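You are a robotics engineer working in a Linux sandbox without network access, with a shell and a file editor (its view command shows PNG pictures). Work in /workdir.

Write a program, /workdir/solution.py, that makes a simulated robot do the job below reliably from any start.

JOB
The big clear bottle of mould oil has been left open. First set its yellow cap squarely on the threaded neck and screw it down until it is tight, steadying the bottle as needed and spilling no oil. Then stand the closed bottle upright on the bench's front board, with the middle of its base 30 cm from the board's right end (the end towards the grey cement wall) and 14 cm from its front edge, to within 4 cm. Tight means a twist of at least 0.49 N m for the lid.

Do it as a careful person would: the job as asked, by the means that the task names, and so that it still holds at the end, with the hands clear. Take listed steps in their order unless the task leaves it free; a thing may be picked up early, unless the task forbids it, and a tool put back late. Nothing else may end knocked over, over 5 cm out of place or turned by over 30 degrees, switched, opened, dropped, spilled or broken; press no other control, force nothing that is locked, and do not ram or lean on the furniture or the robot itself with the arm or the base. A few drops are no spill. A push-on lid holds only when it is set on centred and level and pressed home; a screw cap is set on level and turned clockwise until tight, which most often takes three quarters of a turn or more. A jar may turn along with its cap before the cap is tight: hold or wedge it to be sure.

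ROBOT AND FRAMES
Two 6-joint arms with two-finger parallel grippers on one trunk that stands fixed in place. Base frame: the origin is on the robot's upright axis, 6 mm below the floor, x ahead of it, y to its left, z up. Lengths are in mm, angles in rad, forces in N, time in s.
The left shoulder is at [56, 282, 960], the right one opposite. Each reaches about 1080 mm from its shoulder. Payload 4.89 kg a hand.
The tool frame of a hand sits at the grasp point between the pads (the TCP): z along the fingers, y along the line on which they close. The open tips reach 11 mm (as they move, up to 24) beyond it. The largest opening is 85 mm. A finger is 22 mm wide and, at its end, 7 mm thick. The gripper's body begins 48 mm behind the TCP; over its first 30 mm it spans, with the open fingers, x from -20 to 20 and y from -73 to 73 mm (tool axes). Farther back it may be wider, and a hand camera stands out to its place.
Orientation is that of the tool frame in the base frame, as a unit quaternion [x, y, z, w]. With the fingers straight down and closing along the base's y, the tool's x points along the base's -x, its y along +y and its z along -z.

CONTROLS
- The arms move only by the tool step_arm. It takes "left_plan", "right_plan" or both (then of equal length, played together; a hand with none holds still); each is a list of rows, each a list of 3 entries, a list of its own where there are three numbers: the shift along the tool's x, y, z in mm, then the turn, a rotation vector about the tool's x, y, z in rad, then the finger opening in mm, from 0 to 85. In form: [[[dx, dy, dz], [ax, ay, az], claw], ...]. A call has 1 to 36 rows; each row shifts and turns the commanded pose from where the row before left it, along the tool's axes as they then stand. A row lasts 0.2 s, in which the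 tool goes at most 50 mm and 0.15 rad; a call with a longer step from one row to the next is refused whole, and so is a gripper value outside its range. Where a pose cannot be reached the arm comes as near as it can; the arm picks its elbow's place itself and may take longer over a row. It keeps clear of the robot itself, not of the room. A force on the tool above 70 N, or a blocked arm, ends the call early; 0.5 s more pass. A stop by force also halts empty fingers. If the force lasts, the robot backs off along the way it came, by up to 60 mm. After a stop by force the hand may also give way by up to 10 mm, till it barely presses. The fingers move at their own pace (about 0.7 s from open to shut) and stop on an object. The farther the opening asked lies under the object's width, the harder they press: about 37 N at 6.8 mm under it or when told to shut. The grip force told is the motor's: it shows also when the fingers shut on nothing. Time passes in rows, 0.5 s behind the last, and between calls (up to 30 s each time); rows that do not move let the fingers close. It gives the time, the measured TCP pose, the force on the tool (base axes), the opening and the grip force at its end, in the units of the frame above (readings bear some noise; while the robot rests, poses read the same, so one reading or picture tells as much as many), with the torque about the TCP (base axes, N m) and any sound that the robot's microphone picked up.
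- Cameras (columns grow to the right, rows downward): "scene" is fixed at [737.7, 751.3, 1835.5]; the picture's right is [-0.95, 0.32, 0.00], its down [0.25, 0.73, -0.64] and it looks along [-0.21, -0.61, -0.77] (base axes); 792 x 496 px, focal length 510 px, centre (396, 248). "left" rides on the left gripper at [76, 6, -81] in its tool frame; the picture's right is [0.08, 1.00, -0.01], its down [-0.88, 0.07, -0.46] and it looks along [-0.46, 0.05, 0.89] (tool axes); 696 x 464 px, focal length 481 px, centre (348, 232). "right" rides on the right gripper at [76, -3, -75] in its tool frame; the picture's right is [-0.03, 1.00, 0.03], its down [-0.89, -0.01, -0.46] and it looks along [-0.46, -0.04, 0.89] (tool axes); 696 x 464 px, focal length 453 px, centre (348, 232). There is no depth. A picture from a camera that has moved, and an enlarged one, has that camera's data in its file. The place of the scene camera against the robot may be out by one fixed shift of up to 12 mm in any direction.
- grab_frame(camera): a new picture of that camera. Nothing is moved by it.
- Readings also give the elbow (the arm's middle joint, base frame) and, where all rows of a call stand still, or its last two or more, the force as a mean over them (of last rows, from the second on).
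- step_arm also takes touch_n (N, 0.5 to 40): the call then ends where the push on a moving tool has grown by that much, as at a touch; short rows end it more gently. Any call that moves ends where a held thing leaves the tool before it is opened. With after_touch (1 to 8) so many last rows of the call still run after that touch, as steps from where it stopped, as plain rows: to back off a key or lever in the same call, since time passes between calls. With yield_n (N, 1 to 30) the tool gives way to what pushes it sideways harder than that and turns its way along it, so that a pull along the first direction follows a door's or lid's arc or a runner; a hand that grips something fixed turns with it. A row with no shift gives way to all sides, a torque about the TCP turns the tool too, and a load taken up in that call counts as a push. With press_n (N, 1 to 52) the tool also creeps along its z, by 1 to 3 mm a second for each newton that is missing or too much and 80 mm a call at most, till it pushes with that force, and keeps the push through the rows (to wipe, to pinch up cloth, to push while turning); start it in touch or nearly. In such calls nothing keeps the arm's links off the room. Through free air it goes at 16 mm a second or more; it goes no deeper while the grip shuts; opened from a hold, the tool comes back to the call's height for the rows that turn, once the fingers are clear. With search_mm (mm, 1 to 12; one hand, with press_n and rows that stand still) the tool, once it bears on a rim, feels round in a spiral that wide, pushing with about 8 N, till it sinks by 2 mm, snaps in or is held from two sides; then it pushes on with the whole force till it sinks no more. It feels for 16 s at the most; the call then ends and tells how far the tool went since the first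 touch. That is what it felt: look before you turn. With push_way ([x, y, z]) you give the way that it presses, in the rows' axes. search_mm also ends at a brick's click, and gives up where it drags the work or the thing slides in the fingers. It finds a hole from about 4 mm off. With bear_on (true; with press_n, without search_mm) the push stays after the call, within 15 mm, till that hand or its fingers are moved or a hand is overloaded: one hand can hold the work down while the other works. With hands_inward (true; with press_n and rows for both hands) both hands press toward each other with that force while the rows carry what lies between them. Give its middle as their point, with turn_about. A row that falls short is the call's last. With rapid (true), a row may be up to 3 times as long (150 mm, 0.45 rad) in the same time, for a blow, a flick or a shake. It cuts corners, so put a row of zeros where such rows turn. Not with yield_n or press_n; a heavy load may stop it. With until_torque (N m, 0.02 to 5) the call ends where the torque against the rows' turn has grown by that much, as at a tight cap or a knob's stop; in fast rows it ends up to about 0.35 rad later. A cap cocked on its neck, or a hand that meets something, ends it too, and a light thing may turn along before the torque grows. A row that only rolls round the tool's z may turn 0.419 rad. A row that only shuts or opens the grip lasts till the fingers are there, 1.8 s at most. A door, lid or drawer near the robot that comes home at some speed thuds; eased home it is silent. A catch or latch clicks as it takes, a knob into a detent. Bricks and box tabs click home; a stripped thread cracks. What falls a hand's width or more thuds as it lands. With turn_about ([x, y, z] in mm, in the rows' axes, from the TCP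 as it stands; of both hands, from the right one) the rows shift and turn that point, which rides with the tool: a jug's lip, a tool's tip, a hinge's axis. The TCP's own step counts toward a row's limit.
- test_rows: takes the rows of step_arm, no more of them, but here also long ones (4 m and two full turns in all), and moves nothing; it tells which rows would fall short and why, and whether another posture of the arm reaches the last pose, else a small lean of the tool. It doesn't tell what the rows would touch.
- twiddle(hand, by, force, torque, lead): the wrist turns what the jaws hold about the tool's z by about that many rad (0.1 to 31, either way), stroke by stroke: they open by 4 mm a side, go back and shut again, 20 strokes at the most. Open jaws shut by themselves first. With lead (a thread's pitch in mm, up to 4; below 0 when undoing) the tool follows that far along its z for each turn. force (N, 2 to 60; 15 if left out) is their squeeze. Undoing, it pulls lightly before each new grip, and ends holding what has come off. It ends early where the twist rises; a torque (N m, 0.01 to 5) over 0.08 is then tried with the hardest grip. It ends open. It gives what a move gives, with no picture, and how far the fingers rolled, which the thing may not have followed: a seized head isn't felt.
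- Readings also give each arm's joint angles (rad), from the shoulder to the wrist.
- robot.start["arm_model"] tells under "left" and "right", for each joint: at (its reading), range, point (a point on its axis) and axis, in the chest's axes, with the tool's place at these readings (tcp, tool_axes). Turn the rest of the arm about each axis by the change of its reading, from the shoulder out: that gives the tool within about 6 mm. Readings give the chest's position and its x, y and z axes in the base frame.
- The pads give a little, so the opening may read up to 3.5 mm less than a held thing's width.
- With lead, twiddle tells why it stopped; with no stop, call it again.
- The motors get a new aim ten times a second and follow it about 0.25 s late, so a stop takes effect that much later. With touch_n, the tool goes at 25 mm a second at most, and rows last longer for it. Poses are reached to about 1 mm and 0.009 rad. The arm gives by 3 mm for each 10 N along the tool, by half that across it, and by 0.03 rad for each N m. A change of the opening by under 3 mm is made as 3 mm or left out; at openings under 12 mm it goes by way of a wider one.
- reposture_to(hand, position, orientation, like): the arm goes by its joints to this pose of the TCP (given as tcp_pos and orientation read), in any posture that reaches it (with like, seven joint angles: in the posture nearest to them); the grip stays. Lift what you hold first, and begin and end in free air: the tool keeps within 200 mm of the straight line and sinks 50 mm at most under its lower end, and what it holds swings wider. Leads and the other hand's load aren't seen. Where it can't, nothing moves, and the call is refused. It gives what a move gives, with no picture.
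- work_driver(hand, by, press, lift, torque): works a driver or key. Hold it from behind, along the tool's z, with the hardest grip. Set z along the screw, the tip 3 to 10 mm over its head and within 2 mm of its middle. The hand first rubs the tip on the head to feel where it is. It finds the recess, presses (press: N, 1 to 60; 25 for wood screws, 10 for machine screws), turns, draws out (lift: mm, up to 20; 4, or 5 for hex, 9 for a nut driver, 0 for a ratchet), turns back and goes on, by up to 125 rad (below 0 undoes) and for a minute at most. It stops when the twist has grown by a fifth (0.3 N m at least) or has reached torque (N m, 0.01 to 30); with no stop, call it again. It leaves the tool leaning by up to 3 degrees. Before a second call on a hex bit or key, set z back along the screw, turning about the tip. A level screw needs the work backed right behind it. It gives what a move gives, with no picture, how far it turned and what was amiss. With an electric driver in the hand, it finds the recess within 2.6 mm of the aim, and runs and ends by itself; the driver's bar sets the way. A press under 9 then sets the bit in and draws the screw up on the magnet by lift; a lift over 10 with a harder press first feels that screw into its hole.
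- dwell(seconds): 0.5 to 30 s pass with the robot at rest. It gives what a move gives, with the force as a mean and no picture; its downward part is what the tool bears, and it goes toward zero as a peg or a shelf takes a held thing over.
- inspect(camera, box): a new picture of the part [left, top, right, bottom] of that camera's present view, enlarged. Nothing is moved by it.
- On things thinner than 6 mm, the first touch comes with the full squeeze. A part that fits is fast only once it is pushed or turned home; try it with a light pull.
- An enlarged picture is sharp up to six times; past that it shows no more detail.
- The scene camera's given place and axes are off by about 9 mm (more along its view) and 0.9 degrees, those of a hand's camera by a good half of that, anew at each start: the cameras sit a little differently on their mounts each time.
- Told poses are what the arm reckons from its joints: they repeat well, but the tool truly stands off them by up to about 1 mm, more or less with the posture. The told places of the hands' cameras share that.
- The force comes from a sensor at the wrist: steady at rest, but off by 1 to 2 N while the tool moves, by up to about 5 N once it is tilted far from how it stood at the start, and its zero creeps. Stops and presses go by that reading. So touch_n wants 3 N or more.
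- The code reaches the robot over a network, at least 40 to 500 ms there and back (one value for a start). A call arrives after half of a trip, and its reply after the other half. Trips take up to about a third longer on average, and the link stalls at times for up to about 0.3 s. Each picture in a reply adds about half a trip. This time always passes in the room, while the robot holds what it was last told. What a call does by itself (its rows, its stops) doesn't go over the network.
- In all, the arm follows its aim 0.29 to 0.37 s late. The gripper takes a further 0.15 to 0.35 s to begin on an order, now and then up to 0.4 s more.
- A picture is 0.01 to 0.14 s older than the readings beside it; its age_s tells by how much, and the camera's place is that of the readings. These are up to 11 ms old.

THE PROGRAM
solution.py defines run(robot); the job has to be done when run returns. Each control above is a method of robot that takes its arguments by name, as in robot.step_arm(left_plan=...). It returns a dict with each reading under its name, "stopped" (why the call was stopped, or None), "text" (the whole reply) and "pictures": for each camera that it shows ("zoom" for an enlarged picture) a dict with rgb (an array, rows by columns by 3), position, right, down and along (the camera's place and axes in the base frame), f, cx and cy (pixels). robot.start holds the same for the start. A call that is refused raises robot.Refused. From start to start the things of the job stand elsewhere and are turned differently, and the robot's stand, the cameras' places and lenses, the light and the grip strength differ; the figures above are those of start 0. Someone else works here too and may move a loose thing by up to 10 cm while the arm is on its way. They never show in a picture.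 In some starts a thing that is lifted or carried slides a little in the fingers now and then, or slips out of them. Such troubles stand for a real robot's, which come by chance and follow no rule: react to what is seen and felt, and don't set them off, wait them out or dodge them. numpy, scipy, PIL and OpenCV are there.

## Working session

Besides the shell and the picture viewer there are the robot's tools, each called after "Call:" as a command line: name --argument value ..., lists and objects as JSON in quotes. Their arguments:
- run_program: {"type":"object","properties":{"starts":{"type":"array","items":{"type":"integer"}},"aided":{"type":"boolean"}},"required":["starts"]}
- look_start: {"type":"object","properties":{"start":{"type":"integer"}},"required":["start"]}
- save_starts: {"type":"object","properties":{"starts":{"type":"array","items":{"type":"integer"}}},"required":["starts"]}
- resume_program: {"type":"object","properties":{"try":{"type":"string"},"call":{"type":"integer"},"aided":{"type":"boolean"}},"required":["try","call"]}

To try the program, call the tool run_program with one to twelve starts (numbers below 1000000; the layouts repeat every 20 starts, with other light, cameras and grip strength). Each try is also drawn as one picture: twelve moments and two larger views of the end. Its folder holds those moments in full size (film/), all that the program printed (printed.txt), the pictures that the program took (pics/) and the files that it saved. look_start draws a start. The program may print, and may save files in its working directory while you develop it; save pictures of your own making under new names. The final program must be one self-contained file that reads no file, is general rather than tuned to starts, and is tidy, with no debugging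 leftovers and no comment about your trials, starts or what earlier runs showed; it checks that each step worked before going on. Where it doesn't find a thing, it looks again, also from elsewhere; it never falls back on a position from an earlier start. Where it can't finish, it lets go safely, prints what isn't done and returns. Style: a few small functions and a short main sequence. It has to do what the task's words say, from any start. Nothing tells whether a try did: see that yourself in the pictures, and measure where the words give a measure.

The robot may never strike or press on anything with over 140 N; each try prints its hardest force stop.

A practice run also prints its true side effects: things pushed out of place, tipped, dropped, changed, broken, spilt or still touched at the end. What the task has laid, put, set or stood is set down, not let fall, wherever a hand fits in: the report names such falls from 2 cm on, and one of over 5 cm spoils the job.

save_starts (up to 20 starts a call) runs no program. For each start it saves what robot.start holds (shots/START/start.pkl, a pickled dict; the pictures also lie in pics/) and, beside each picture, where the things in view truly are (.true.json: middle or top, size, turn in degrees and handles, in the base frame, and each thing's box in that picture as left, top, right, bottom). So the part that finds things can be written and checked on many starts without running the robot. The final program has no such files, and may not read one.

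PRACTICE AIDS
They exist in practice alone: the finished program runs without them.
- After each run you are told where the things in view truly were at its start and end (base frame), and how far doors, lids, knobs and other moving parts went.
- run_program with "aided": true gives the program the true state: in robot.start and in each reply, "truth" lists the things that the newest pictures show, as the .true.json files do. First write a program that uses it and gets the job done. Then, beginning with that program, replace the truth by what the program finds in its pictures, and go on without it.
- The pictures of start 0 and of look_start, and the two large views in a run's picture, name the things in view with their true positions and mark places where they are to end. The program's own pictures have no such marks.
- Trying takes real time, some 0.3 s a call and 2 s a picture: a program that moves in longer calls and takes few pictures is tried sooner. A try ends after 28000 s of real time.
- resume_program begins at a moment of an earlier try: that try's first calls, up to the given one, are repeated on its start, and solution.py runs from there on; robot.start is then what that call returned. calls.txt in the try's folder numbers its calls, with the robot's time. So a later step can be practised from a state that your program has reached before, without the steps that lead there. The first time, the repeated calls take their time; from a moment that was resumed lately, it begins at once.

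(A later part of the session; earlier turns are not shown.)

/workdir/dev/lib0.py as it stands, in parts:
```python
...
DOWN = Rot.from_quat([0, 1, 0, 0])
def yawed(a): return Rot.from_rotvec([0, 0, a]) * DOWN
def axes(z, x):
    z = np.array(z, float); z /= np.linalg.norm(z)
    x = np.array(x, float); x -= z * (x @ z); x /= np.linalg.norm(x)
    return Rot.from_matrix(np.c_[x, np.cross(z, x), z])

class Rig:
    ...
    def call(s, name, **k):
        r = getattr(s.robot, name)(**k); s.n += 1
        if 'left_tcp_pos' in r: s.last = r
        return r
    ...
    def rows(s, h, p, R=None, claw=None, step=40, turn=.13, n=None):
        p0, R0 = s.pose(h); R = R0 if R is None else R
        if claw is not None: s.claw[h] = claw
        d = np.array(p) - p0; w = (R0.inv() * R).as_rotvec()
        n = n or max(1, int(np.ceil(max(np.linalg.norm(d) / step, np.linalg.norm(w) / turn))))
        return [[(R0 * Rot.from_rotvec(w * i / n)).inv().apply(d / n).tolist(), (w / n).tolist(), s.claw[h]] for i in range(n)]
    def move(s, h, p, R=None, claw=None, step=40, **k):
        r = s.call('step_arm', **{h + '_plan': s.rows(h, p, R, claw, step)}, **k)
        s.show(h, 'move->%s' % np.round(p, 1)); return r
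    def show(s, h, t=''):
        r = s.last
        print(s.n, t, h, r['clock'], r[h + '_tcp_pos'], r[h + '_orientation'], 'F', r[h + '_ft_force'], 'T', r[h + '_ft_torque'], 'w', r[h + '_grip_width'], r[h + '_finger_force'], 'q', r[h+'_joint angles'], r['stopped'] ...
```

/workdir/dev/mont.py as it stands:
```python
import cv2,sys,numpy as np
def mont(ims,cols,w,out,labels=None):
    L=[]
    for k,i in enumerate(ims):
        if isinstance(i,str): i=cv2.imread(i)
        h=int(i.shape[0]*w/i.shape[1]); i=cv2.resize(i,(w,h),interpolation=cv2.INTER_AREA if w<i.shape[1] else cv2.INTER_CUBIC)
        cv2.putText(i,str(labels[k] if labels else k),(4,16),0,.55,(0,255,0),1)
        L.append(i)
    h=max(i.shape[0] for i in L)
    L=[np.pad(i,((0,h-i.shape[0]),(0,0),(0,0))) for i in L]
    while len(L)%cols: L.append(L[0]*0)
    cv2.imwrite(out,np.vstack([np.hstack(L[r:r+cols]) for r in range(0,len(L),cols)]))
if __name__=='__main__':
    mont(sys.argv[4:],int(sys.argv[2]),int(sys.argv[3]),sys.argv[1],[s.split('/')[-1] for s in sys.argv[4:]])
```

View /workdir/runs/004_start0/film.png

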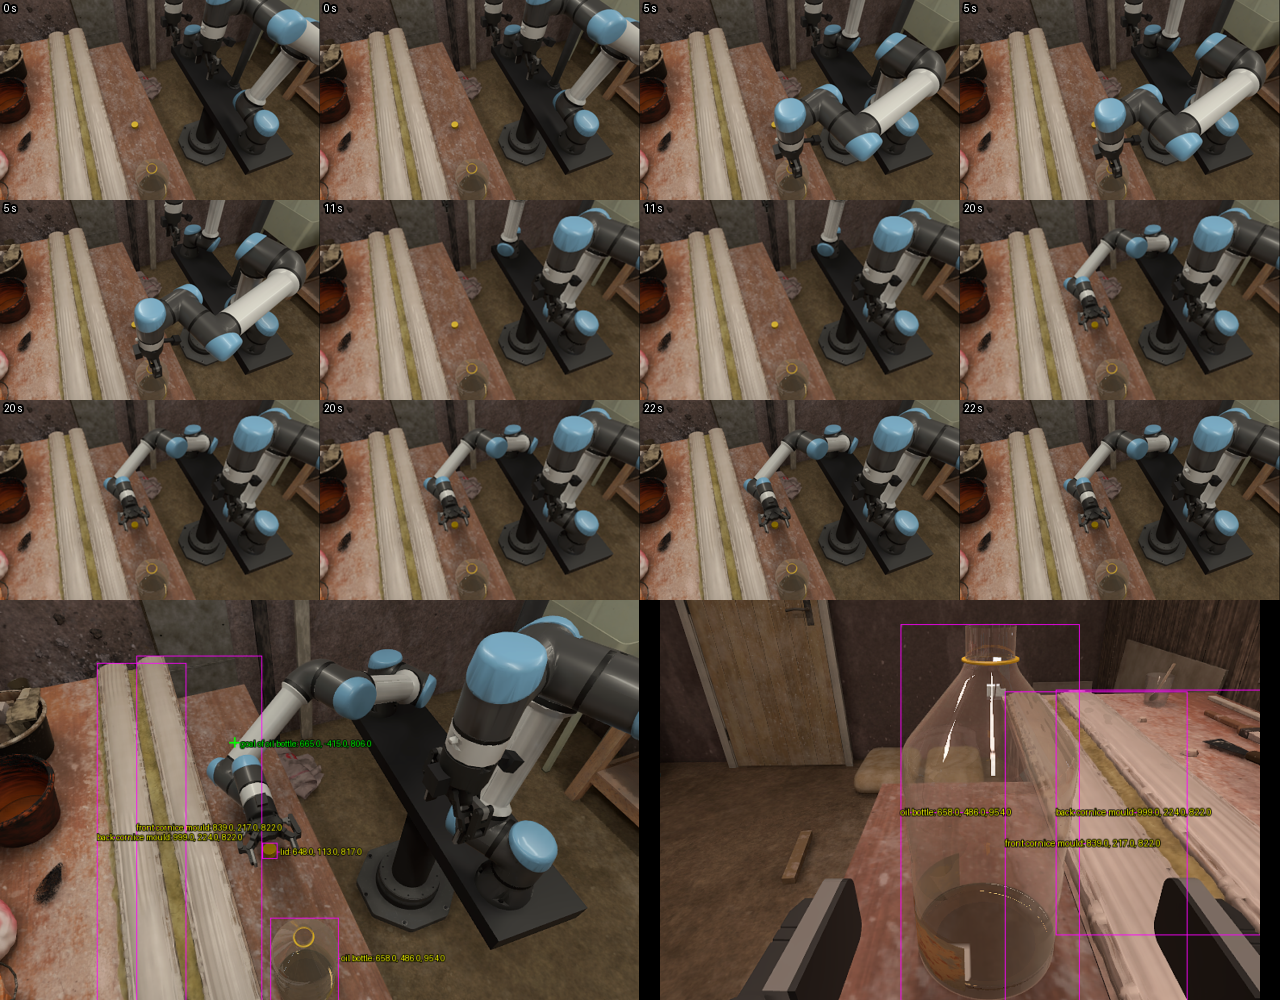

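View /workdir/dev/a.png

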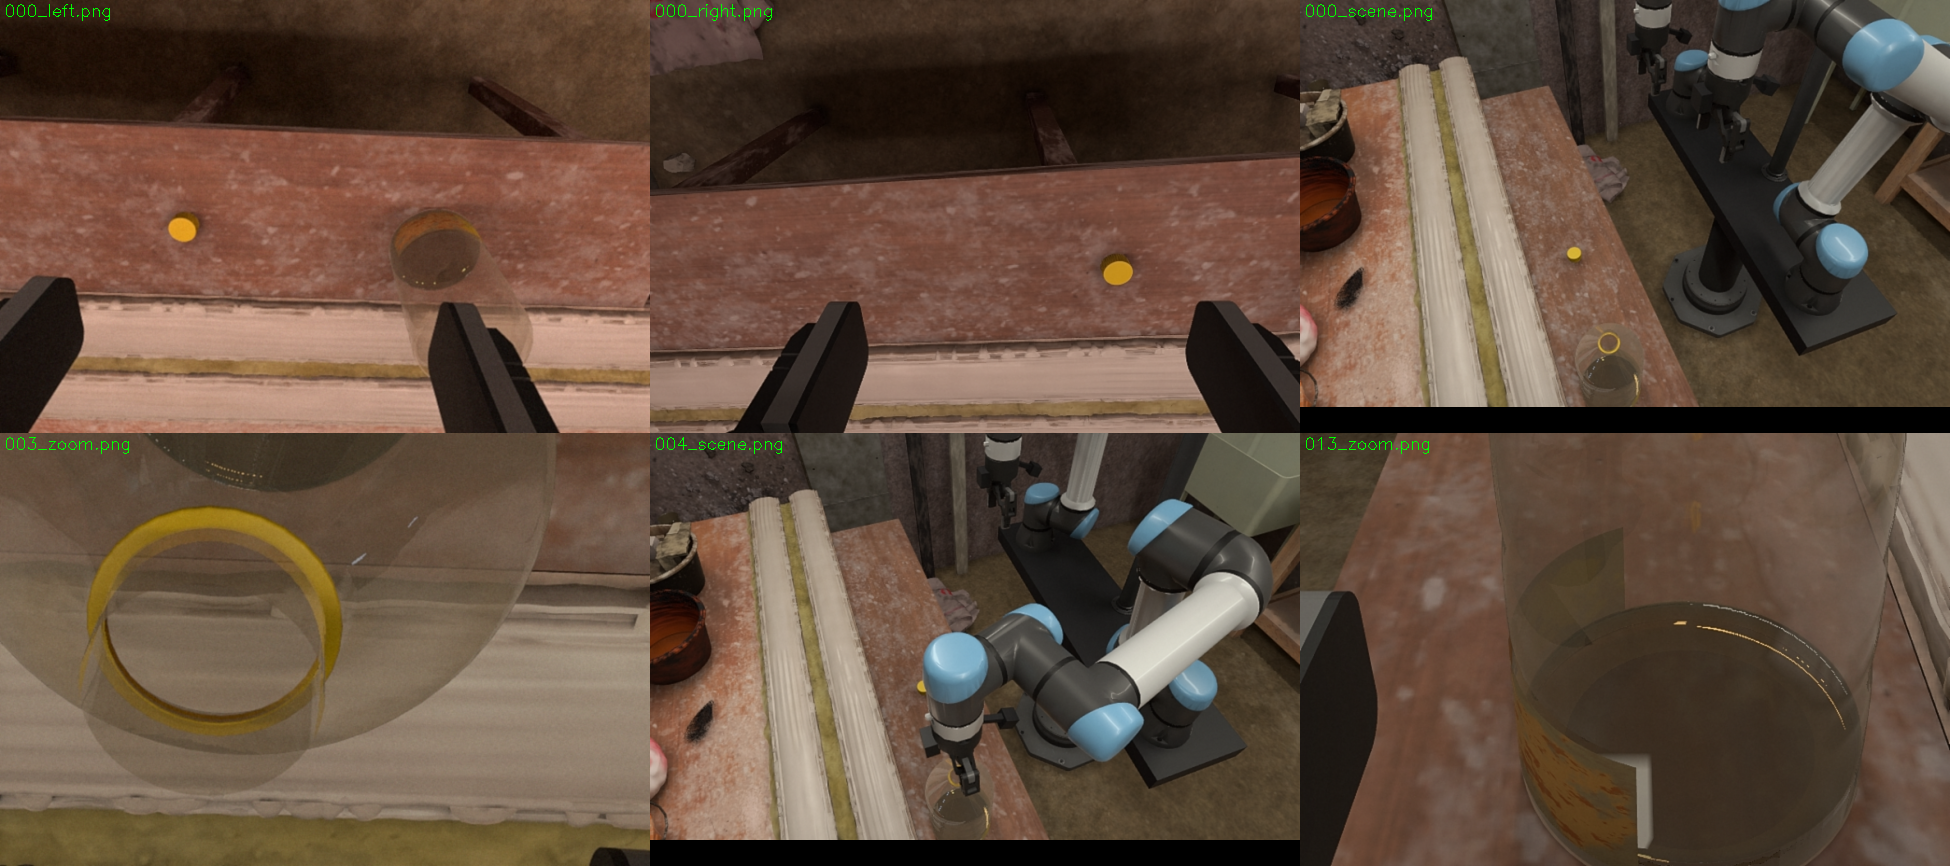

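```bash
cd /workdir; cat dev/lib0.py > solution.py; cat >> solution.py <<'E'
def run(robot):
    g = Rig(robot)
    b = [t for t in robot.start['truth'] if t['name'] == 'oil bottle'][0]
    c = np.array(b['centre']); top = b['foot_top_z'][1]
    N = np.array([c[0], c[1], top])
    g.move('left', [400, 550, 1350], DOWN)
    g.move('right', [500, -600, 1150], DOWN)
    g.call('grab_frame', camera='right')
    g.move('right', [450, 100, 1200], yawed(np.pi*.8))
    d = np.array([.6,.8,0])
    R = axes(d, [0, 0, 1])
    print(g.call('test_rows', right_plan=g.rows('right', N -200*d+ [0, 0, -100], R))['text'])
    g.move('right', N -200*d+ [0, 0, -80], R)
    g.call('grab_frame', camera='right')
    g.move('right', N -90*d+ [0, 0, -80], R)
    g.call('grab_frame', camera='right')
    g.move('right', N -50*d+ [0, 0, -50], R)
    g.call('grab_frame', camera='right')
    g.call('grab_frame', camera='scene')
E
```

```text
(no output)
```

Call:
run_program --starts '[0]' --aided true

```text
start 0: the program ran to its end; ended at 20 s after 12 calls; force stops 0; side effects: none; picture: runs/005_start0/film.png
truly, at the start (base frame, mm): oil bottle middle [658.0, 486.0, 954.0], turned -85.0 degrees; right of the front board top [666.0, -445.0, 806.0], turned -88.0 degrees
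truly, at the end (base frame, mm): oil bottle middle [658.0, 486.0, 954.0], turned -85.0 degrees; right of the front board top [666.0, -445.0, 806.0], turned -88.0 degrees; lid middle [648.0, 113.0, 817.0], turned -87.0 degrees; front cornice mould middle [839.0, 217.0, 822.0], turned -88.0 degrees
1 move->[ 400  550 1350] left 2.2 [399.9, 550.1, 1350.6] [0.0, 1.0, -0.002, 0.0] F [-0.2, 0.2, 0.3] T [-0.02, -0.03, -0.02] w 85.2 0.1 q [-0.745, -0.209, 0.0, 1.194, 0.983, 1.567, -0.745] None
2 move->[ 500 -600 1150] right 6.1 [499.6, -601.0, 1151.0] [-0.001, 1.0, 0.003, 0.0] F [-0.1, -0.6, 0.3] T [0.06, 0.01, 0.0] w 85.2 0.1 q [-0.677, -0.082, 0.0, 1.628, 1.543, 1.567, -0.681] None
4 move->[ 450  100 1200] right 11.5 [452.2, 101.5, 1193.8] [0.951, -0.311, 0.001, 0.006] F [-0.8, -0.4, 0.3] T [0.04, -0.13, -0.01] w 85.2 0.1 q [0.723, 0.379, 0.0, 0.981, 1.353, 1.578, -1.787] None
right hand would fall short: row 17 (row 17: joint 6 at its end (1 is at the shoulder); short by 18.0 mm and 0.14 rad; another posture of the arm reaches the last pose)
6 move->[ 538.  326. 1022.] right 16.0 [533.7, 312.9, 1032.9] [0.677, 0.277, 0.608, -0.31] F [-1.3, -3.1, -1.8] T [0.23, -0.15, 0.13] w 85.2 0.0 q [0.838, 0.901, 0.0, 1.445, 3.848, 1.55, -3.06] None
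8 move->[ 604.  414. 1022.] right 17.8 [568.8, 363.0, 1027.2] [0.66, 0.282, 0.616, -0.325] F [-2.0, -3.1, -2.1] T [0.24, -0.15, 0.05] w 85.2 0.1 q [0.836, 1.042, 0.0, 1.185, 3.768, 1.518, -3.061] None
10 move->[ 628.  446. 1052.] right 19.5 [601.0, 410.2, 1041.0] [0.651, 0.288, 0.618, -0.334] F [-2.0, -3.9, -1.5] T [0.18, -0.13, 0.1] w 85.2 0.0 q [0.84, 1.164, 0.0, 0.895, 3.616, 1.499, -3.063] None
```

```bash
cd /workdir; ls runs/005_start0/pics; python3 dev/mont.py dev/a.png 2 900 $(ls runs/005_start0/pics/*.png | tail -n 5)
```

```text
000_left.json
000_left.png
000_right.json
000_right.png
000_scene.json
000_scene.png
004_right.json
004_right.png
009_right.json
009_right.png
012_right.json
012_right.png
014_right.json
014_right.png
015_scene.json
015_scene.png
```

View /workdir/dev/a.png

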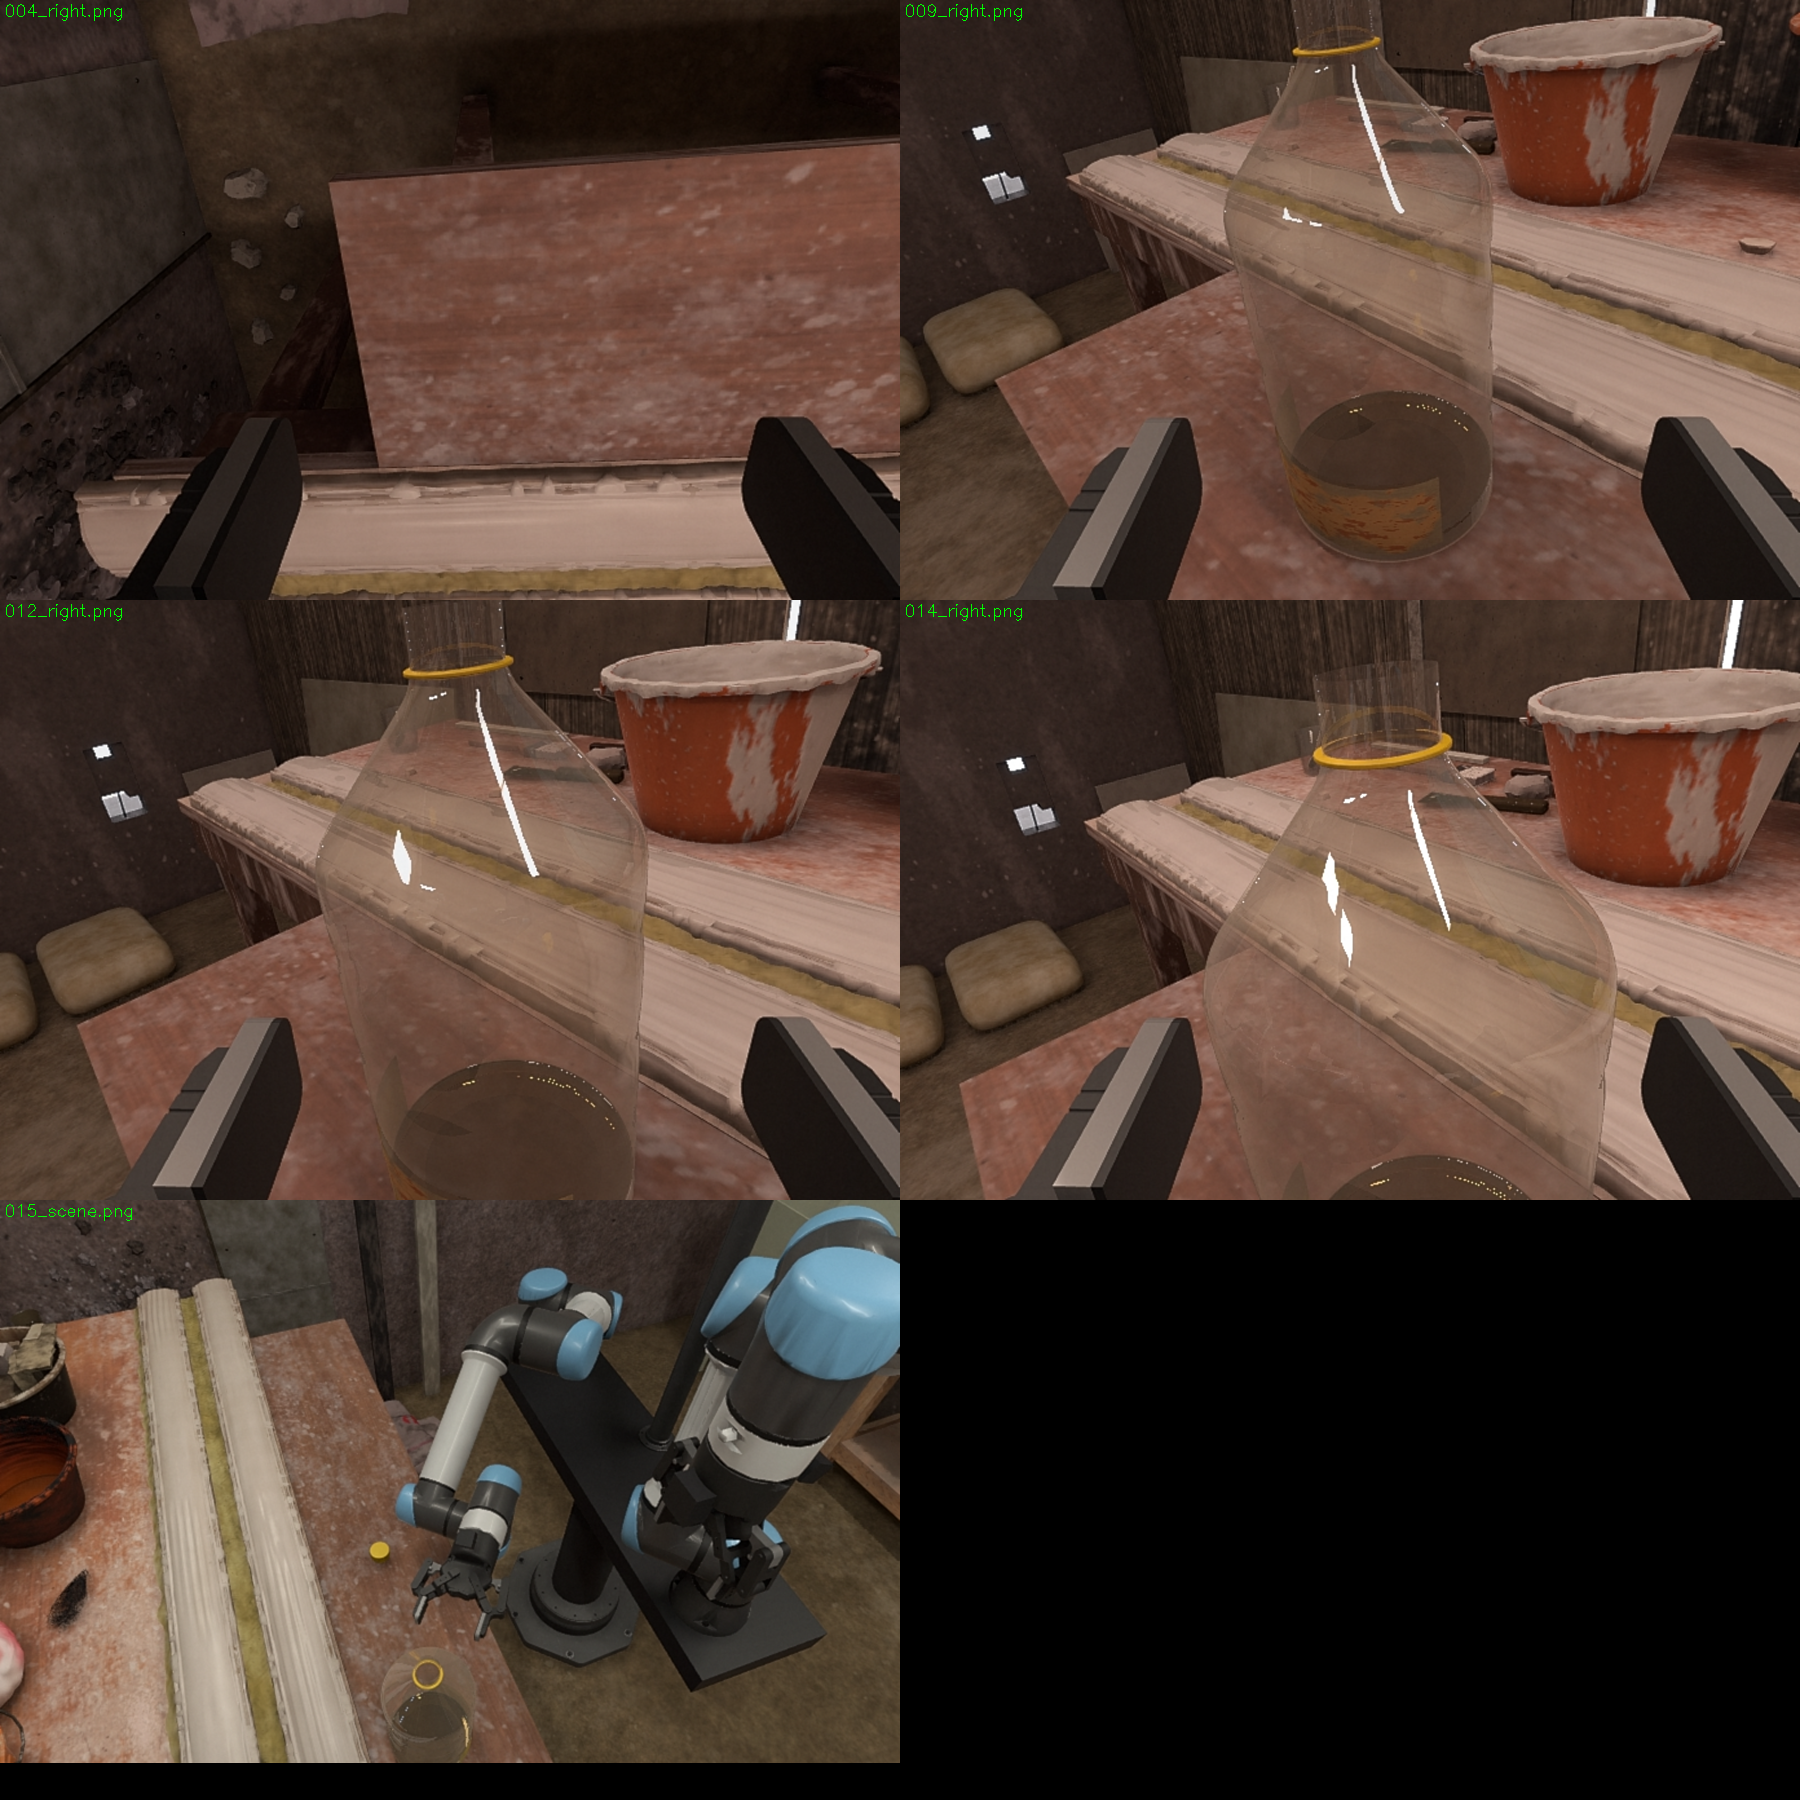

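```bash
cd /workdir; cat dev/lib0.py > solution.py; cat >> solution.py <<'E'
def extra(r):
    print('   ', [l for l in r['text'].split('\n') if not l.startswith(('left_','right_','chest','clock'))])
def tr(g,cam='left'):
    r=g.call('grab_frame', camera=cam)
    T={t['name']:t for t in r['truth']}
    print('   truth',{k:(v['centre'],v['yaw'],v['tilt'],v['foot_top_z']) for k,v in T.items() if k in('lid','oil bottle')})
    return T
def run(robot):
    g = Rig(robot)
    b = [t for t in robot.start['truth'] if t['name'] == 'oil bottle'][0]
    c = np.array(b['centre']); top = b['foot_top_z'][1]
    N = np.array([c[0], c[1], top])
    g.move('right', [500, -500, 1150], DOWN)
    C=np.array([648,113,827.])
    g.move('left', C+[-60,0,300], DOWN); tr(g)
    g.move('left', C+[0,0,100], DOWN); tr(g)
    g.move('left', C+[0,0,40], DOWN); tr(g)
    g.move('left', C+[0,0,6], DOWN); tr(g)
    extra(g.move('left', C+[0,0,6], DOWN,claw=0)); tr(g)
    g.move('left', [C[0],C[1],top+70], DOWN); tr(g)
    g.move('left', N+[0,0,70], DOWN); tr(g)
    g.move('left', N+[0,0,36], DOWN); tr(g)
    extra(g.move('left', N+[0,0,0], DOWN,step=2,touch_n=4)); tr(g)
    Z=[[0,0,0],[0,0,0],0]
    extra(g.call('step_arm',left_plan=[Z]*5,press_n=10,search_mm=4)); g.show('left'); tr(g)
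    for i in range(6):
        extra(g.call('step_arm',left_plan=[[[0,0,0],[0,0,.1],0]]*4,press_n=15,until_torque=.6)); g.show('left'); tr(g)
E
```

```text
(no output)
```

Call:
run_program --starts '[0]' --aided true

```text
start 0: the program ran to its end; ended at 56 s after 33 calls; force stops 0; side effects: oil bottle/cap is still touched; picture: runs/006_start0/film.png
truly, at the start (base frame, mm): oil bottle middle [658.0, 486.0, 954.0], turned -85.0 degrees; right of the front board top [666.0, -445.0, 806.0], turned -88.0 degrees
truly, at the end (base frame, mm): oil bottle middle [659.0, 485.0, 954.0], turned -85.0 degrees; right of the front board top [666.0, -445.0, 806.0], turned -88.0 degrees; lid middle [659.0, 485.0, 1098.0], turned 136.0 degrees; front cornice mould middle [839.0, 217.0, 822.0], turned -88.0 degrees
332, 0.225, 0.0, 1.386, 1.616, 1.571, -0.312] None
   truth {'oil bottle': ([658.0, 485.0, 954.0], -84.0, 0, [806.0, 1102.0]), 'lid': ([658.0, 485.0, 1099.0], -86.0, 0, [1089.0, 1109.0])}
    ["left joints allow a turn about the tool's z of: [2.269, -3.665]"]
22  left 45.2 [659.4, 484.7, 1116.3] [0.194, 0.981, 0.0, 0.003] F [-1.0, -0.1, 15.1] T [-0.1, 0.15, 0.04] w 39.3 36.4 q [-0.333, 0.227, 0.0, 1.386, 1.618, 1.569, -0.724] None
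   truth {'oil bottle': ([659.0, 485.0, 954.0], -85.0, 0, [806.0, 1102.0]), 'lid': ([659.0, 485.0, 1099.0], -109.0, 0, [1089.0, 1109.0])}
    ["left joints allow a turn about the tool's z of: [1.92, -4.189]"]
24  left 47.3 [659.3, 484.6, 1116.1] [0.388, 0.922, 0.0, 0.002] F [-1.5, 0.0, 14.0] T [-0.1, -0.06, 0.01] w 39.3 36.8 q [-0.333, 0.227, 0.0, 1.386, 1.614, 1.569, -1.129] None
   truth {'oil bottle': ([659.0, 485.0, 954.0], -85.0, 0, [806.0, 1102.0]), 'lid': ([659.0, 485.0, 1099.0], -133.0, 0, [1089.0, 1109.0])}
    ["left joints allow a turn about the tool's z of: [1.396, -4.538]"]
26  left 49.4 [659.1, 484.5, 1115.8] [0.561, 0.828, -0.001, 0.003] F [-1.6, 0.5, 12.8] T [-0.17, 0.03, 0.02] w 39.3 37.1 q [-0.333, 0.227, 0.0, 1.388, 1.616, 1.566, -1.524] None
   truth {'oil bottle': ([659.0, 485.0, 954.0], -85.0, 0, [806.0, 1102.0]), 'lid': ([659.0, 485.0, 1099.0], -155.0, 0, [1088.0, 1109.0])}
    ["left joints allow a turn about the tool's z of: [1.047, -4.887]"]
28  left 51.4 [658.8, 484.4, 1115.6] [0.716, 0.699, -0.001, 0.002] F [-1.1, 0.6, 14.7] T [-0.17, 0.13, 0.05] w 39.3 36.7 q [-0.333, 0.227, 0.0, 1.388, 1.614, 1.567, -1.929] None
   truth {'oil bottle': ([659.0, 485.0, 954.0], -85.0, 0, [806.0, 1102.0]), 'lid': ([659.0, 485.0, 1098.0], -178.0, 0, [1088.0, 1108.0])}
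    ["left joints allow a turn about the tool's z of: [0.698, -5.236]"]
30  left 53.5 [658.8, 484.5, 1115.1] [0.84, 0.542, 0.0, 0.001] F [-1.0, 0.8, 15.3] T [-0.19, 0.14, 0.03] w 39.3 36.3 q [-0.333, 0.227, 0.0, 1.388, 1.614, 1.567, -2.328] None
   truth {'oil bottle': ([659.0, 485.0, 954.0], -85.0, 0, [806.0, 1102.0]), 'lid': ([659.0, 485.0, 1098.0], 159.0, 0, [1088.0, 1108.0])}
    ["left joints allow a turn about the tool's z of: [0.175, -5.76]"]
32  left 55.5 [658.7, 484.6, 1114.9] [0.931, 0.365, -0.001, 0.0] F [-4.0, 1.5, 15.1] T [-0.15, 0.06, 0.04] w 39.3 37.1 q [-0.332, 0.229, 0.0, 1.386, 1.613, 1.569, -2.728] None
   truth {'oil bottle': ([659.0, 485.0, 954.0], -85.0, 0, [806.0, 1102.0]), 'lid': ([659.0, 485.0, 1098.0], 136.0, 0, [1088.0, 1108.0])}
```

```bash
cd /workdir; head -n 26 runs/006_start0/printed.txt; python3 dev/mont.py dev/a.png 3 650 $(ls runs/006_start0/pics/*.png | tail -n +4 | head -n 11) $(ls runs/006_start0/pics/*.png | tail -n 1)
cat >> dev/lib0.py <<'E'
def extra(r):
    print('   ', [l for l in r['text'].split('\n') if not l.startswith(('left_','right_','chest','clock'))])
def tr(g,cam='left'):
    r=g.call('grab_frame', camera=cam)
    T={t['name']:t for t in r['truth']}
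    print('   truth',{k:(v['centre'],v['yaw'],v['tilt'],v['foot_top_z']) for k,v in T.items() if k in('lid','oil bottle')})
    return T
E
cat dev/lib0.py > solution.py; cat >> solution.py <<'E'
def run(robot):
    g = Rig(robot)
    extra(g.call('step_arm',left_plan=[[[0,0,0],[0,0,0],55]]+[[[0,0,0],[0,0,-.4],55]]*13)); g.show('left'); tr(g)
    extra(g.call('step_arm',left_plan=[[[0,0,0],[0,0,0],0]])); g.show('left')
    for i in range(12):
        r=g.call('step_arm',left_plan=[[[0,0,0],[0,0,.05],0]]*8,press_n=30,until_torque=.7); extra(r); g.show('left'); tr(g)
        if r['stopped']: break
    extra(g.call('dwell',seconds=1)); g.show('left')
E
```

```text
1 move->[ 500 -500 1150] right 3.4 [500.2, -500.5, 1149.1] [-0.001, 1.0, 0.003, -0.001] F [-0.9, -0.6, -0.3] T [0.06, -0.11, 0.02] w 85.2 0.1 q [-0.487, -0.152, 0.0, 1.695, 1.539, 1.567, -0.49] None
2 move->[ 588.  113. 1127.] left 6.1 [587.5, 112.6, 1127.4] [0.0, 1.0, 0.001, -0.001] F [-1.2, 1.3, 0.4] T [-0.17, -0.17, 0.0] w 85.2 0.0 q [0.307, 0.248, 0.0, 1.328, 1.574, 1.571, 0.307] None
   truth {'oil bottle': ([658.0, 486.0, 954.0], -85.0, 0, [806.0, 1102.0]), 'lid': ([648.0, 113.0, 817.0], -87.0, 0, [806.0, 827.0])}
4 move->[648. 113. 927.] left 8.6 [648.8, 112.7, 926.4] [0.0, 1.0, 0.0, -0.001] F [-0.9, 0.2, 0.3] T [-0.05, -0.15, -0.02] w 85.2 0.1 q [0.278, 0.482, 0.0, 1.532, 2.012, 1.571, 0.278] None
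   truth {'oil bottle': ([658.0, 486.0, 954.0], -85.0, 0, [806.0, 1102.0]), 'lid': ([648.0, 113.0, 817.0], -87.0, 0, [806.0, 827.0])}
6 move->[648. 113. 867.] left 10.2 [647.9, 112.6, 867.5] [0.0, 1.0, -0.002, 0.003] F [-0.3, 0.3, 0.8] T [-0.04, -0.04, 0.01] w 85.2 0.1 q [0.278, 0.545, 0.0, 1.606, 2.157, 1.569, 0.278] None
   truth {'oil bottle': ([658.0, 486.0, 954.0], -85.0, 0, [806.0, 1102.0]), 'lid': ([648.0, 113.0, 817.0], -87.0, 0, [806.0, 827.0])}
8 move->[648. 113. 833.] left 11.7 [647.7, 112.8, 832.4] [0.0, 1.0, 0.0, -0.002] F [-0.8, 0.3, 0.5] T [-0.03, -0.13, 0.0] w 85.2 0.1 q [0.278, 0.595, 0.0, 1.625, 2.217, 1.571, 0.278] None
   truth {'oil bottle': ([658.0, 486.0, 954.0], -85.0, 0, [806.0, 1102.0]), 'lid': ([648.0, 113.0, 817.0], -87.0, 0, [806.0, 827.0])}
10 move->[648. 113. 833.] left 13.8 [648.2, 113.9, 833.7] [0.0, 1.0, 0.0, -0.001] F [-1.1, 0.5, 0.5] T [-0.06, -0.16, -0.01] w 39.3 36.5 q [0.276, 0.592, 0.0, 1.627, 2.217, 1.571, 0.278] None
    ["left joints allow a turn about the tool's z of: [3.316, -2.793]"]
   truth {'oil bottle': ([658.0, 486.0, 954.0], -85.0, 0, [806.0, 1102.0]), 'lid': ([648.0, 114.0, 817.0], -87.0, 0, [806.0, 827.0])}
12 move->[ 648.  113. 1172.] left 16.8 [646.2, 112.2, 1172.0] [0.0, 1.0, -0.001, 0.001] F [-0.9, 0.7, 0.1] T [-0.09, -0.14, -0.02] w 39.3 36.7 q [0.279, 0.387, 0.0, 1.03, 1.419, 1.571, 0.279] None
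   truth {'oil bottle': ([658.0, 486.0, 954.0], -85.0, 0, [806.0, 1102.0]), 'lid': ([646.0, 112.0, 1155.0], -87.0, 0, [1144.0, 1165.0])}
14 move->[ 658.  486. 1172.] left 20.0 [658.6, 486.3, 1173.1] [0.0, 1.0, -0.001, 0.002] F [-0.5, 0.8, 0.3] T [-0.09, -0.07, 0.0] w 39.3 37.0 q [-0.337, 0.229, 0.0, 1.237, 1.468, 1.567, -0.335] None
   truth {'oil bottle': ([658.0, 486.0, 954.0], -85.0, 0, [806.0, 1102.0]), 'lid': ([658.0, 486.0, 1156.0], -87.0, 0, [1146.0, 1166.0])}
16 move->[ 658.  486. 1138.] left 21.5 [658.3, 485.9, 1137.8] [0.0, 1.0, 0.005, -0.001] F [-0.7, 0.3, 0.7] T [-0.03, -0.1, -0.01] w 39.3 36.3 q [-0.33, 0.225, 0.0, 1.33, 1.557, 1.581, -0.33] None
   truth {'oil bottle': ([658.0, 486.0, 954.0], -85.0, 0, [806.0, 1102.0]), 'lid': ([658.0, 486.0, 1121.0], -87.0, 1, [1110.0, 1131.0])}
18 move->[ 658.  486. 1102.] left 25.3 [658.1, 485.3, 1116.7] [0.0, 1.0, -0.001, 0.001] F [-0.7, 0.3, 1.9] T [-0.1, -0.13, 0.01] w 39.3 35.7 q [-0.335, 0.225, 0.0, 1.386, 1.611, 1.567, -0.333] stopped in row 14 (left hand): the force on the tool changed by as much as was asked; the commanded pose now lies on the row's line, as far along as the tool got
    ["left joints allow a turn about the tool's z of: [2.618, -3.316]", "stopped in row 14 (left hand): the force on the tool changed by as much as was asked; the commanded pose now lies on the row's line, as far along as the tool got"]
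   truth {'oil bottle': ([658.0, 485.0, 954.0], -85.0, 0, [806.0, 1102.0]), 'lid': ([658.0, 485.0, 1099.0], -87.0, 0, [1089.0, 1110.0])}
    ["left joints allow a turn about the tool's z of: [2.618, -3.316]", 'the left tool went since the first touch: [0.6, 0.2, 0.0]']
20  left 43.1 [658.9, 485.1, 1116.6] [-0.009, 1.0, 0.001, 0.002] F [-2.0, 1.5, 9.6] T [0.04, 0.01, -0.05] w 39.3 36.4 q [-0.332, 0.225, 0.0, 1.386, 1.616, 1.571, -0.312] None
   truth {'oil bottle': ([658.0, 485.0, 954.0], -84.0, 0, [806.0, 1102.0]), 'lid': ([658.0, 485.0, 1099.0], -86.0, 0, [1089.0, 1109.0])}
    ["left joints allow a turn about the tool's z of: [2.269, -3.665]"]
22  left 45.2 [659.4, 484.7, 1116.3] [0.194, 0.981, 0.0, 0.003] F [-1.0, -0.1, 15.1] T [-0.1, 0.15, 0.04] w 39.3 36.4 q [-0.333, 0.227, 0.0, 1.386, 1.618, 1.569, -0.724] None
```

View /workdir/dev/a.png

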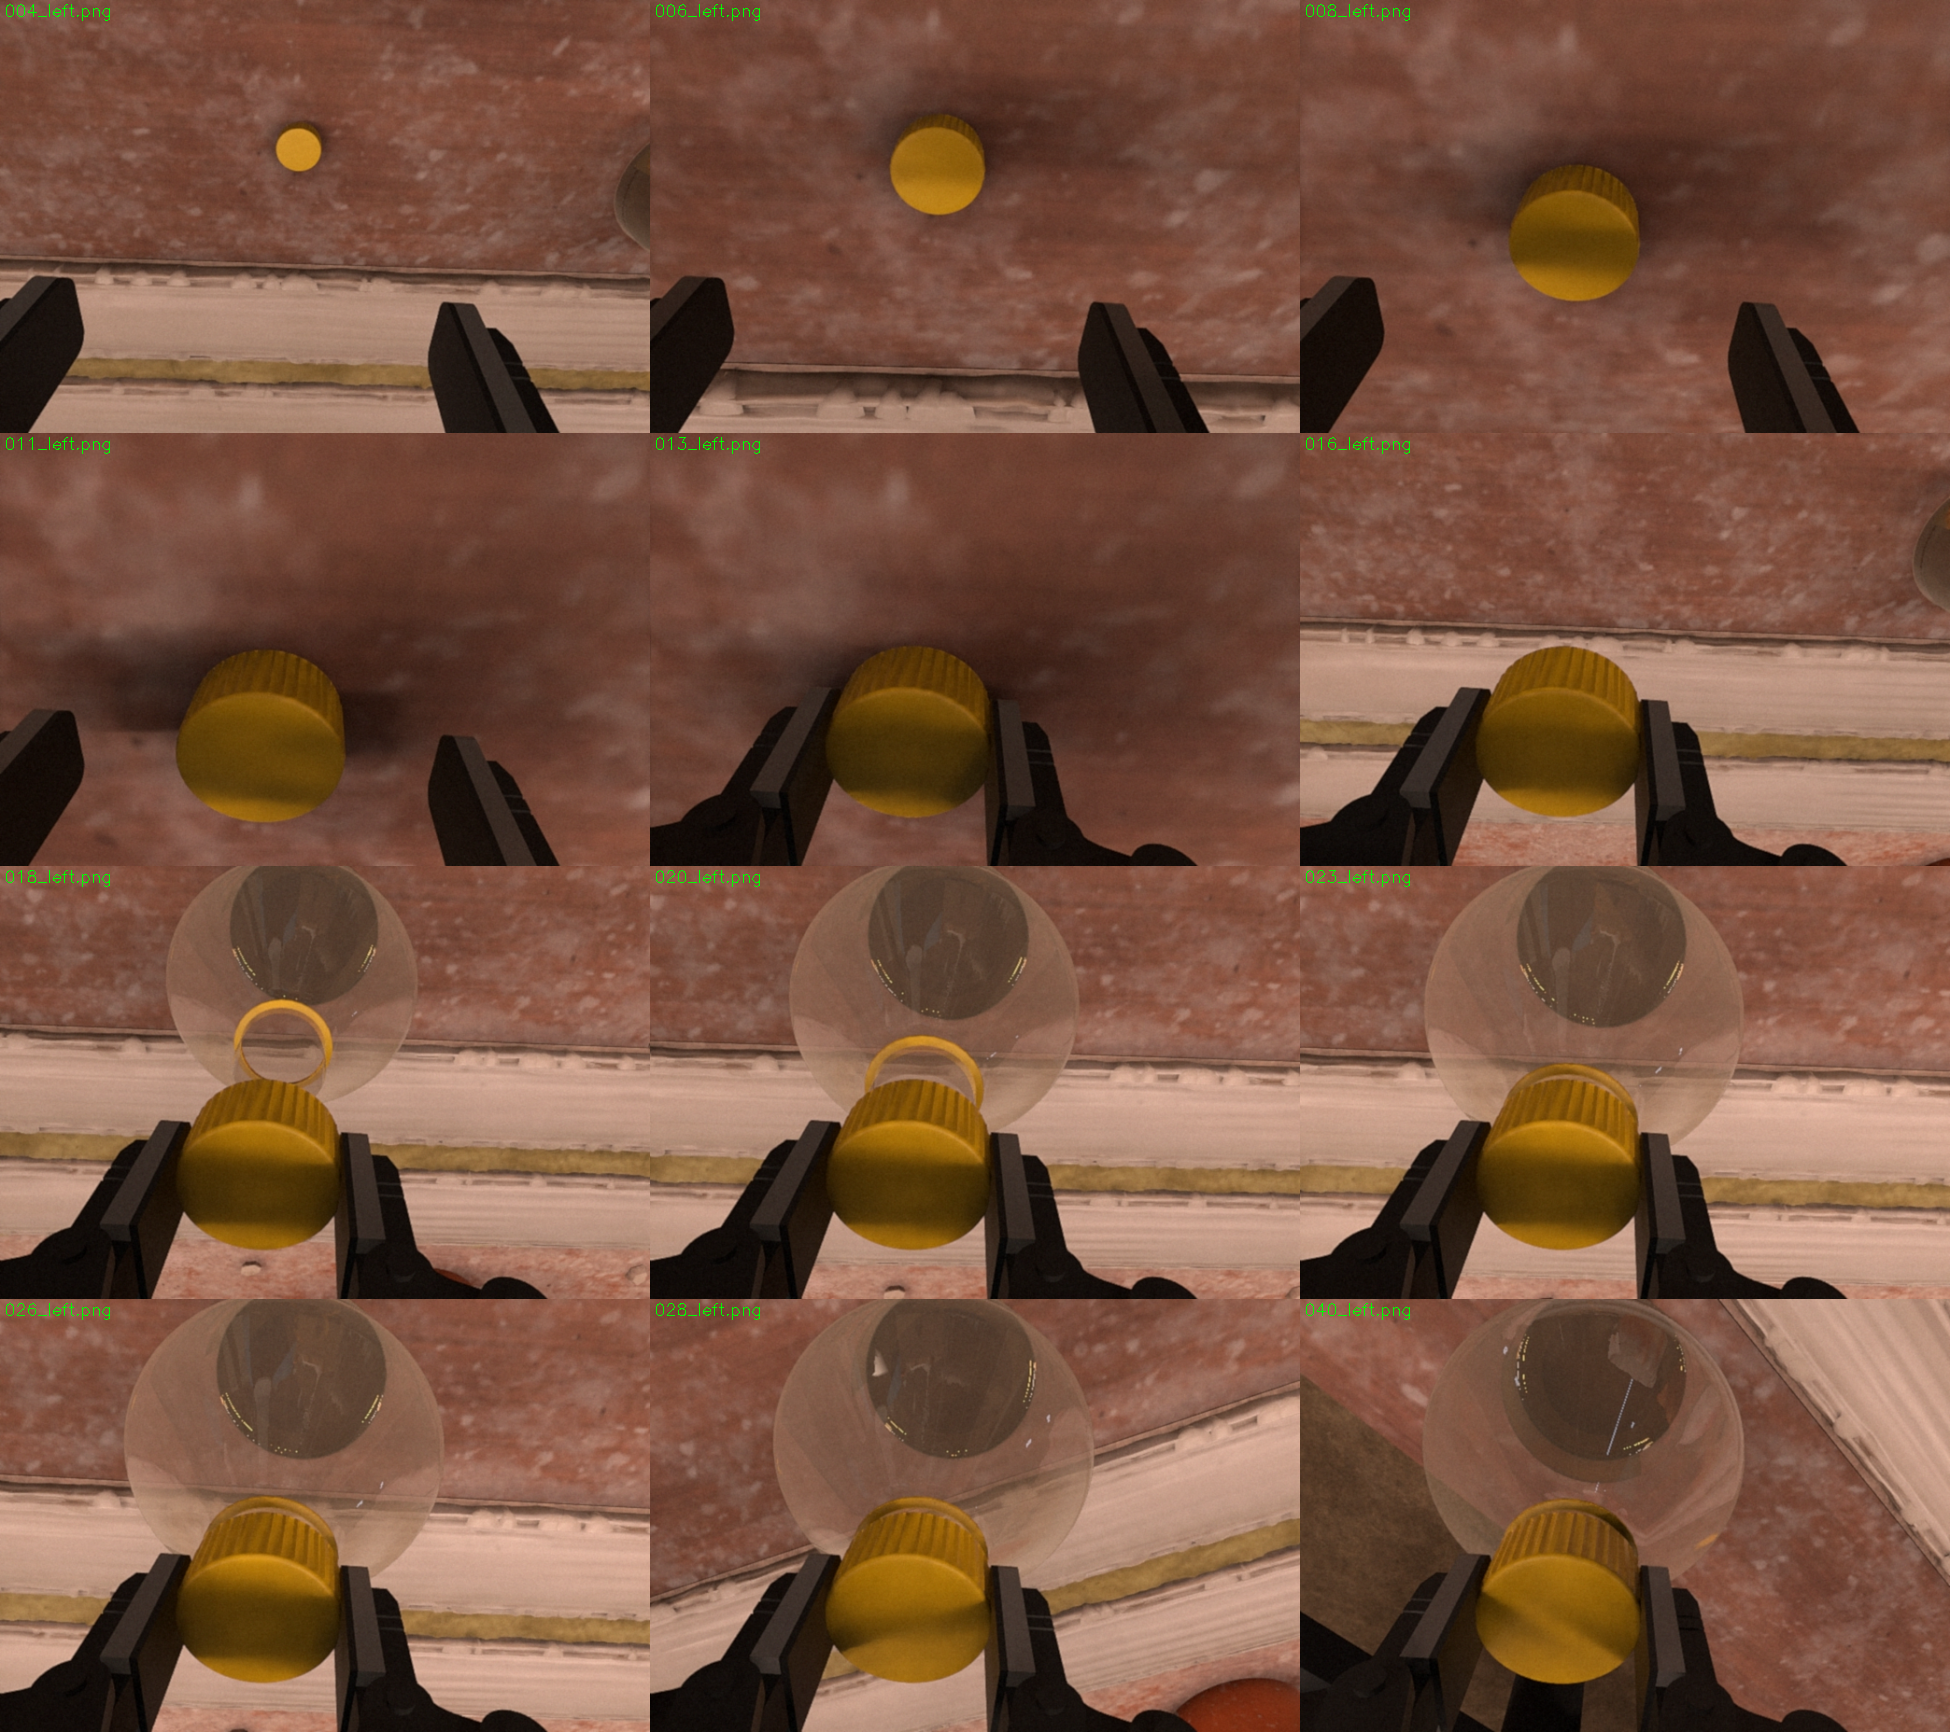

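Call:
resume_program --try "006_start0" --call 32 --aided true

```text
start 0: the program ran to its end; ended at 99 s after 28 calls; force stops 0; side effects: oil bottle/cap is still touched; picture: runs/007_start0/film.png
truly, at the start (base frame, mm): oil bottle middle [658.0, 486.0, 954.0], turned -85.0 degrees; right of the front board top [666.0, -445.0, 806.0], turned -88.0 degrees
truly, at the end (base frame, mm): oil bottle middle [659.0, 484.0, 954.0], turned -105.0 degrees; right of the front board top [666.0, -445.0, 806.0], turned -88.0 degrees; lid middle [659.0, 484.0, 1095.0], turned -138.0 degrees; front cornice mould middle [839.0, 217.0, 822.0], turned -88.0 degrees
7.0])}
    ["left joints allow a turn about the tool's z of: [2.618, -3.316]"]
16  left 82.3 [659.1, 484.5, 1106.9] [-0.009, 1.0, 0.001, 0.003] F [-0.8, 0.8, 30.0] T [-0.1, 0.32, 0.06] w 38.4 36.0 q [-0.333, 0.227, 0.0, 1.41, 1.642, 1.569, -0.314] None
   truth {'oil bottle': ([659.0, 485.0, 954.0], -86.0, 0, [806.0, 1102.0]), 'lid': ([659.0, 485.0, 1096.0], -24.0, 0, [1086.0, 1106.0])}
    ["left joints allow a turn about the tool's z of: [2.269, -3.665]"]
18  left 85.2 [659.1, 484.7, 1106.7] [0.193, 0.981, 0.001, 0.003] F [-0.8, 1.1, 30.1] T [-0.19, 0.32, 0.04] w 38.4 37.0 q [-0.333, 0.227, 0.0, 1.412, 1.644, 1.569, -0.721] None
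   truth {'oil bottle': ([659.0, 485.0, 954.0], -86.0, 0, [806.0, 1102.0]), 'lid': ([659.0, 485.0, 1096.0], -47.0, 0, [1086.0, 1106.0])}
    ["left joints allow a turn about the tool's z of: [1.92, -4.189]"]
20  left 88.0 [659.2, 484.8, 1106.4] [0.381, 0.925, 0.001, 0.003] F [-0.8, 1.0, 29.7] T [-0.17, 0.29, 0.04] w 38.4 36.2 q [-0.333, 0.227, 0.0, 1.412, 1.644, 1.569, -1.115] None
   truth {'oil bottle': ([659.0, 485.0, 954.0], -86.0, 0, [806.0, 1102.0]), 'lid': ([659.0, 485.0, 1096.0], -70.0, 0, [1085.0, 1106.0])}
    ["left joints allow a turn about the tool's z of: [1.396, -4.538]"]
22  left 90.9 [659.2, 485.0, 1106.2] [0.559, 0.829, 0.002, 0.002] F [-0.8, 4.1, 29.8] T [-0.25, 0.17, 0.04] w 38.4 37.0 q [-0.333, 0.229, 0.0, 1.412, 1.644, 1.569, -1.52] None
   truth {'oil bottle': ([659.0, 485.0, 954.0], -86.0, 0, [806.0, 1102.0]), 'lid': ([659.0, 485.0, 1095.0], -93.0, 0, [1085.0, 1106.0])}
    ["left joints allow a turn about the tool's z of: [1.047, -4.887]"]
24  left 93.7 [659.4, 485.0, 1105.9] [0.711, 0.703, 0.002, 0.002] F [0.1, 3.7, 29.9] T [-0.24, 0.26, 0.14] w 38.4 36.3 q [-0.333, 0.229, 0.0, 1.41, 1.642, 1.569, -1.916] None
   truth {'oil bottle': ([660.0, 485.0, 954.0], -86.0, 0, [806.0, 1102.0]), 'lid': ([659.0, 485.0, 1095.0], -116.0, 0, [1085.0, 1105.0])}
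    ["left joints allow a turn about the tool's z of: [0.698, -5.236]"]
26  left 96.5 [659.0, 484.2, 1105.8] [0.836, 0.549, 0.001, 0.001] F [-0.4, 1.2, 29.8] T [-0.19, 0.18, 0.28] w 38.4 36.5 q [-0.332, 0.229, 0.0, 1.41, 1.641, 1.569, -2.311] None
   truth {'oil bottle': ([659.0, 484.0, 954.0], -105.0, 0, [806.0, 1102.0]), 'lid': ([659.0, 484.0, 1095.0], -138.0, 0, [1085.0, 1105.0])}
    []
28  left 98.6 [659.0, 484.2, 1105.8] [0.836, 0.549, 0.001, 0.001] F [-0.2, 0.8, 29.4] T [-0.16, 0.2, 0.27] w 38.4 36.5 q [-0.332, 0.229, 0.0, 1.41, 1.641, 1.569, -2.311] None
```

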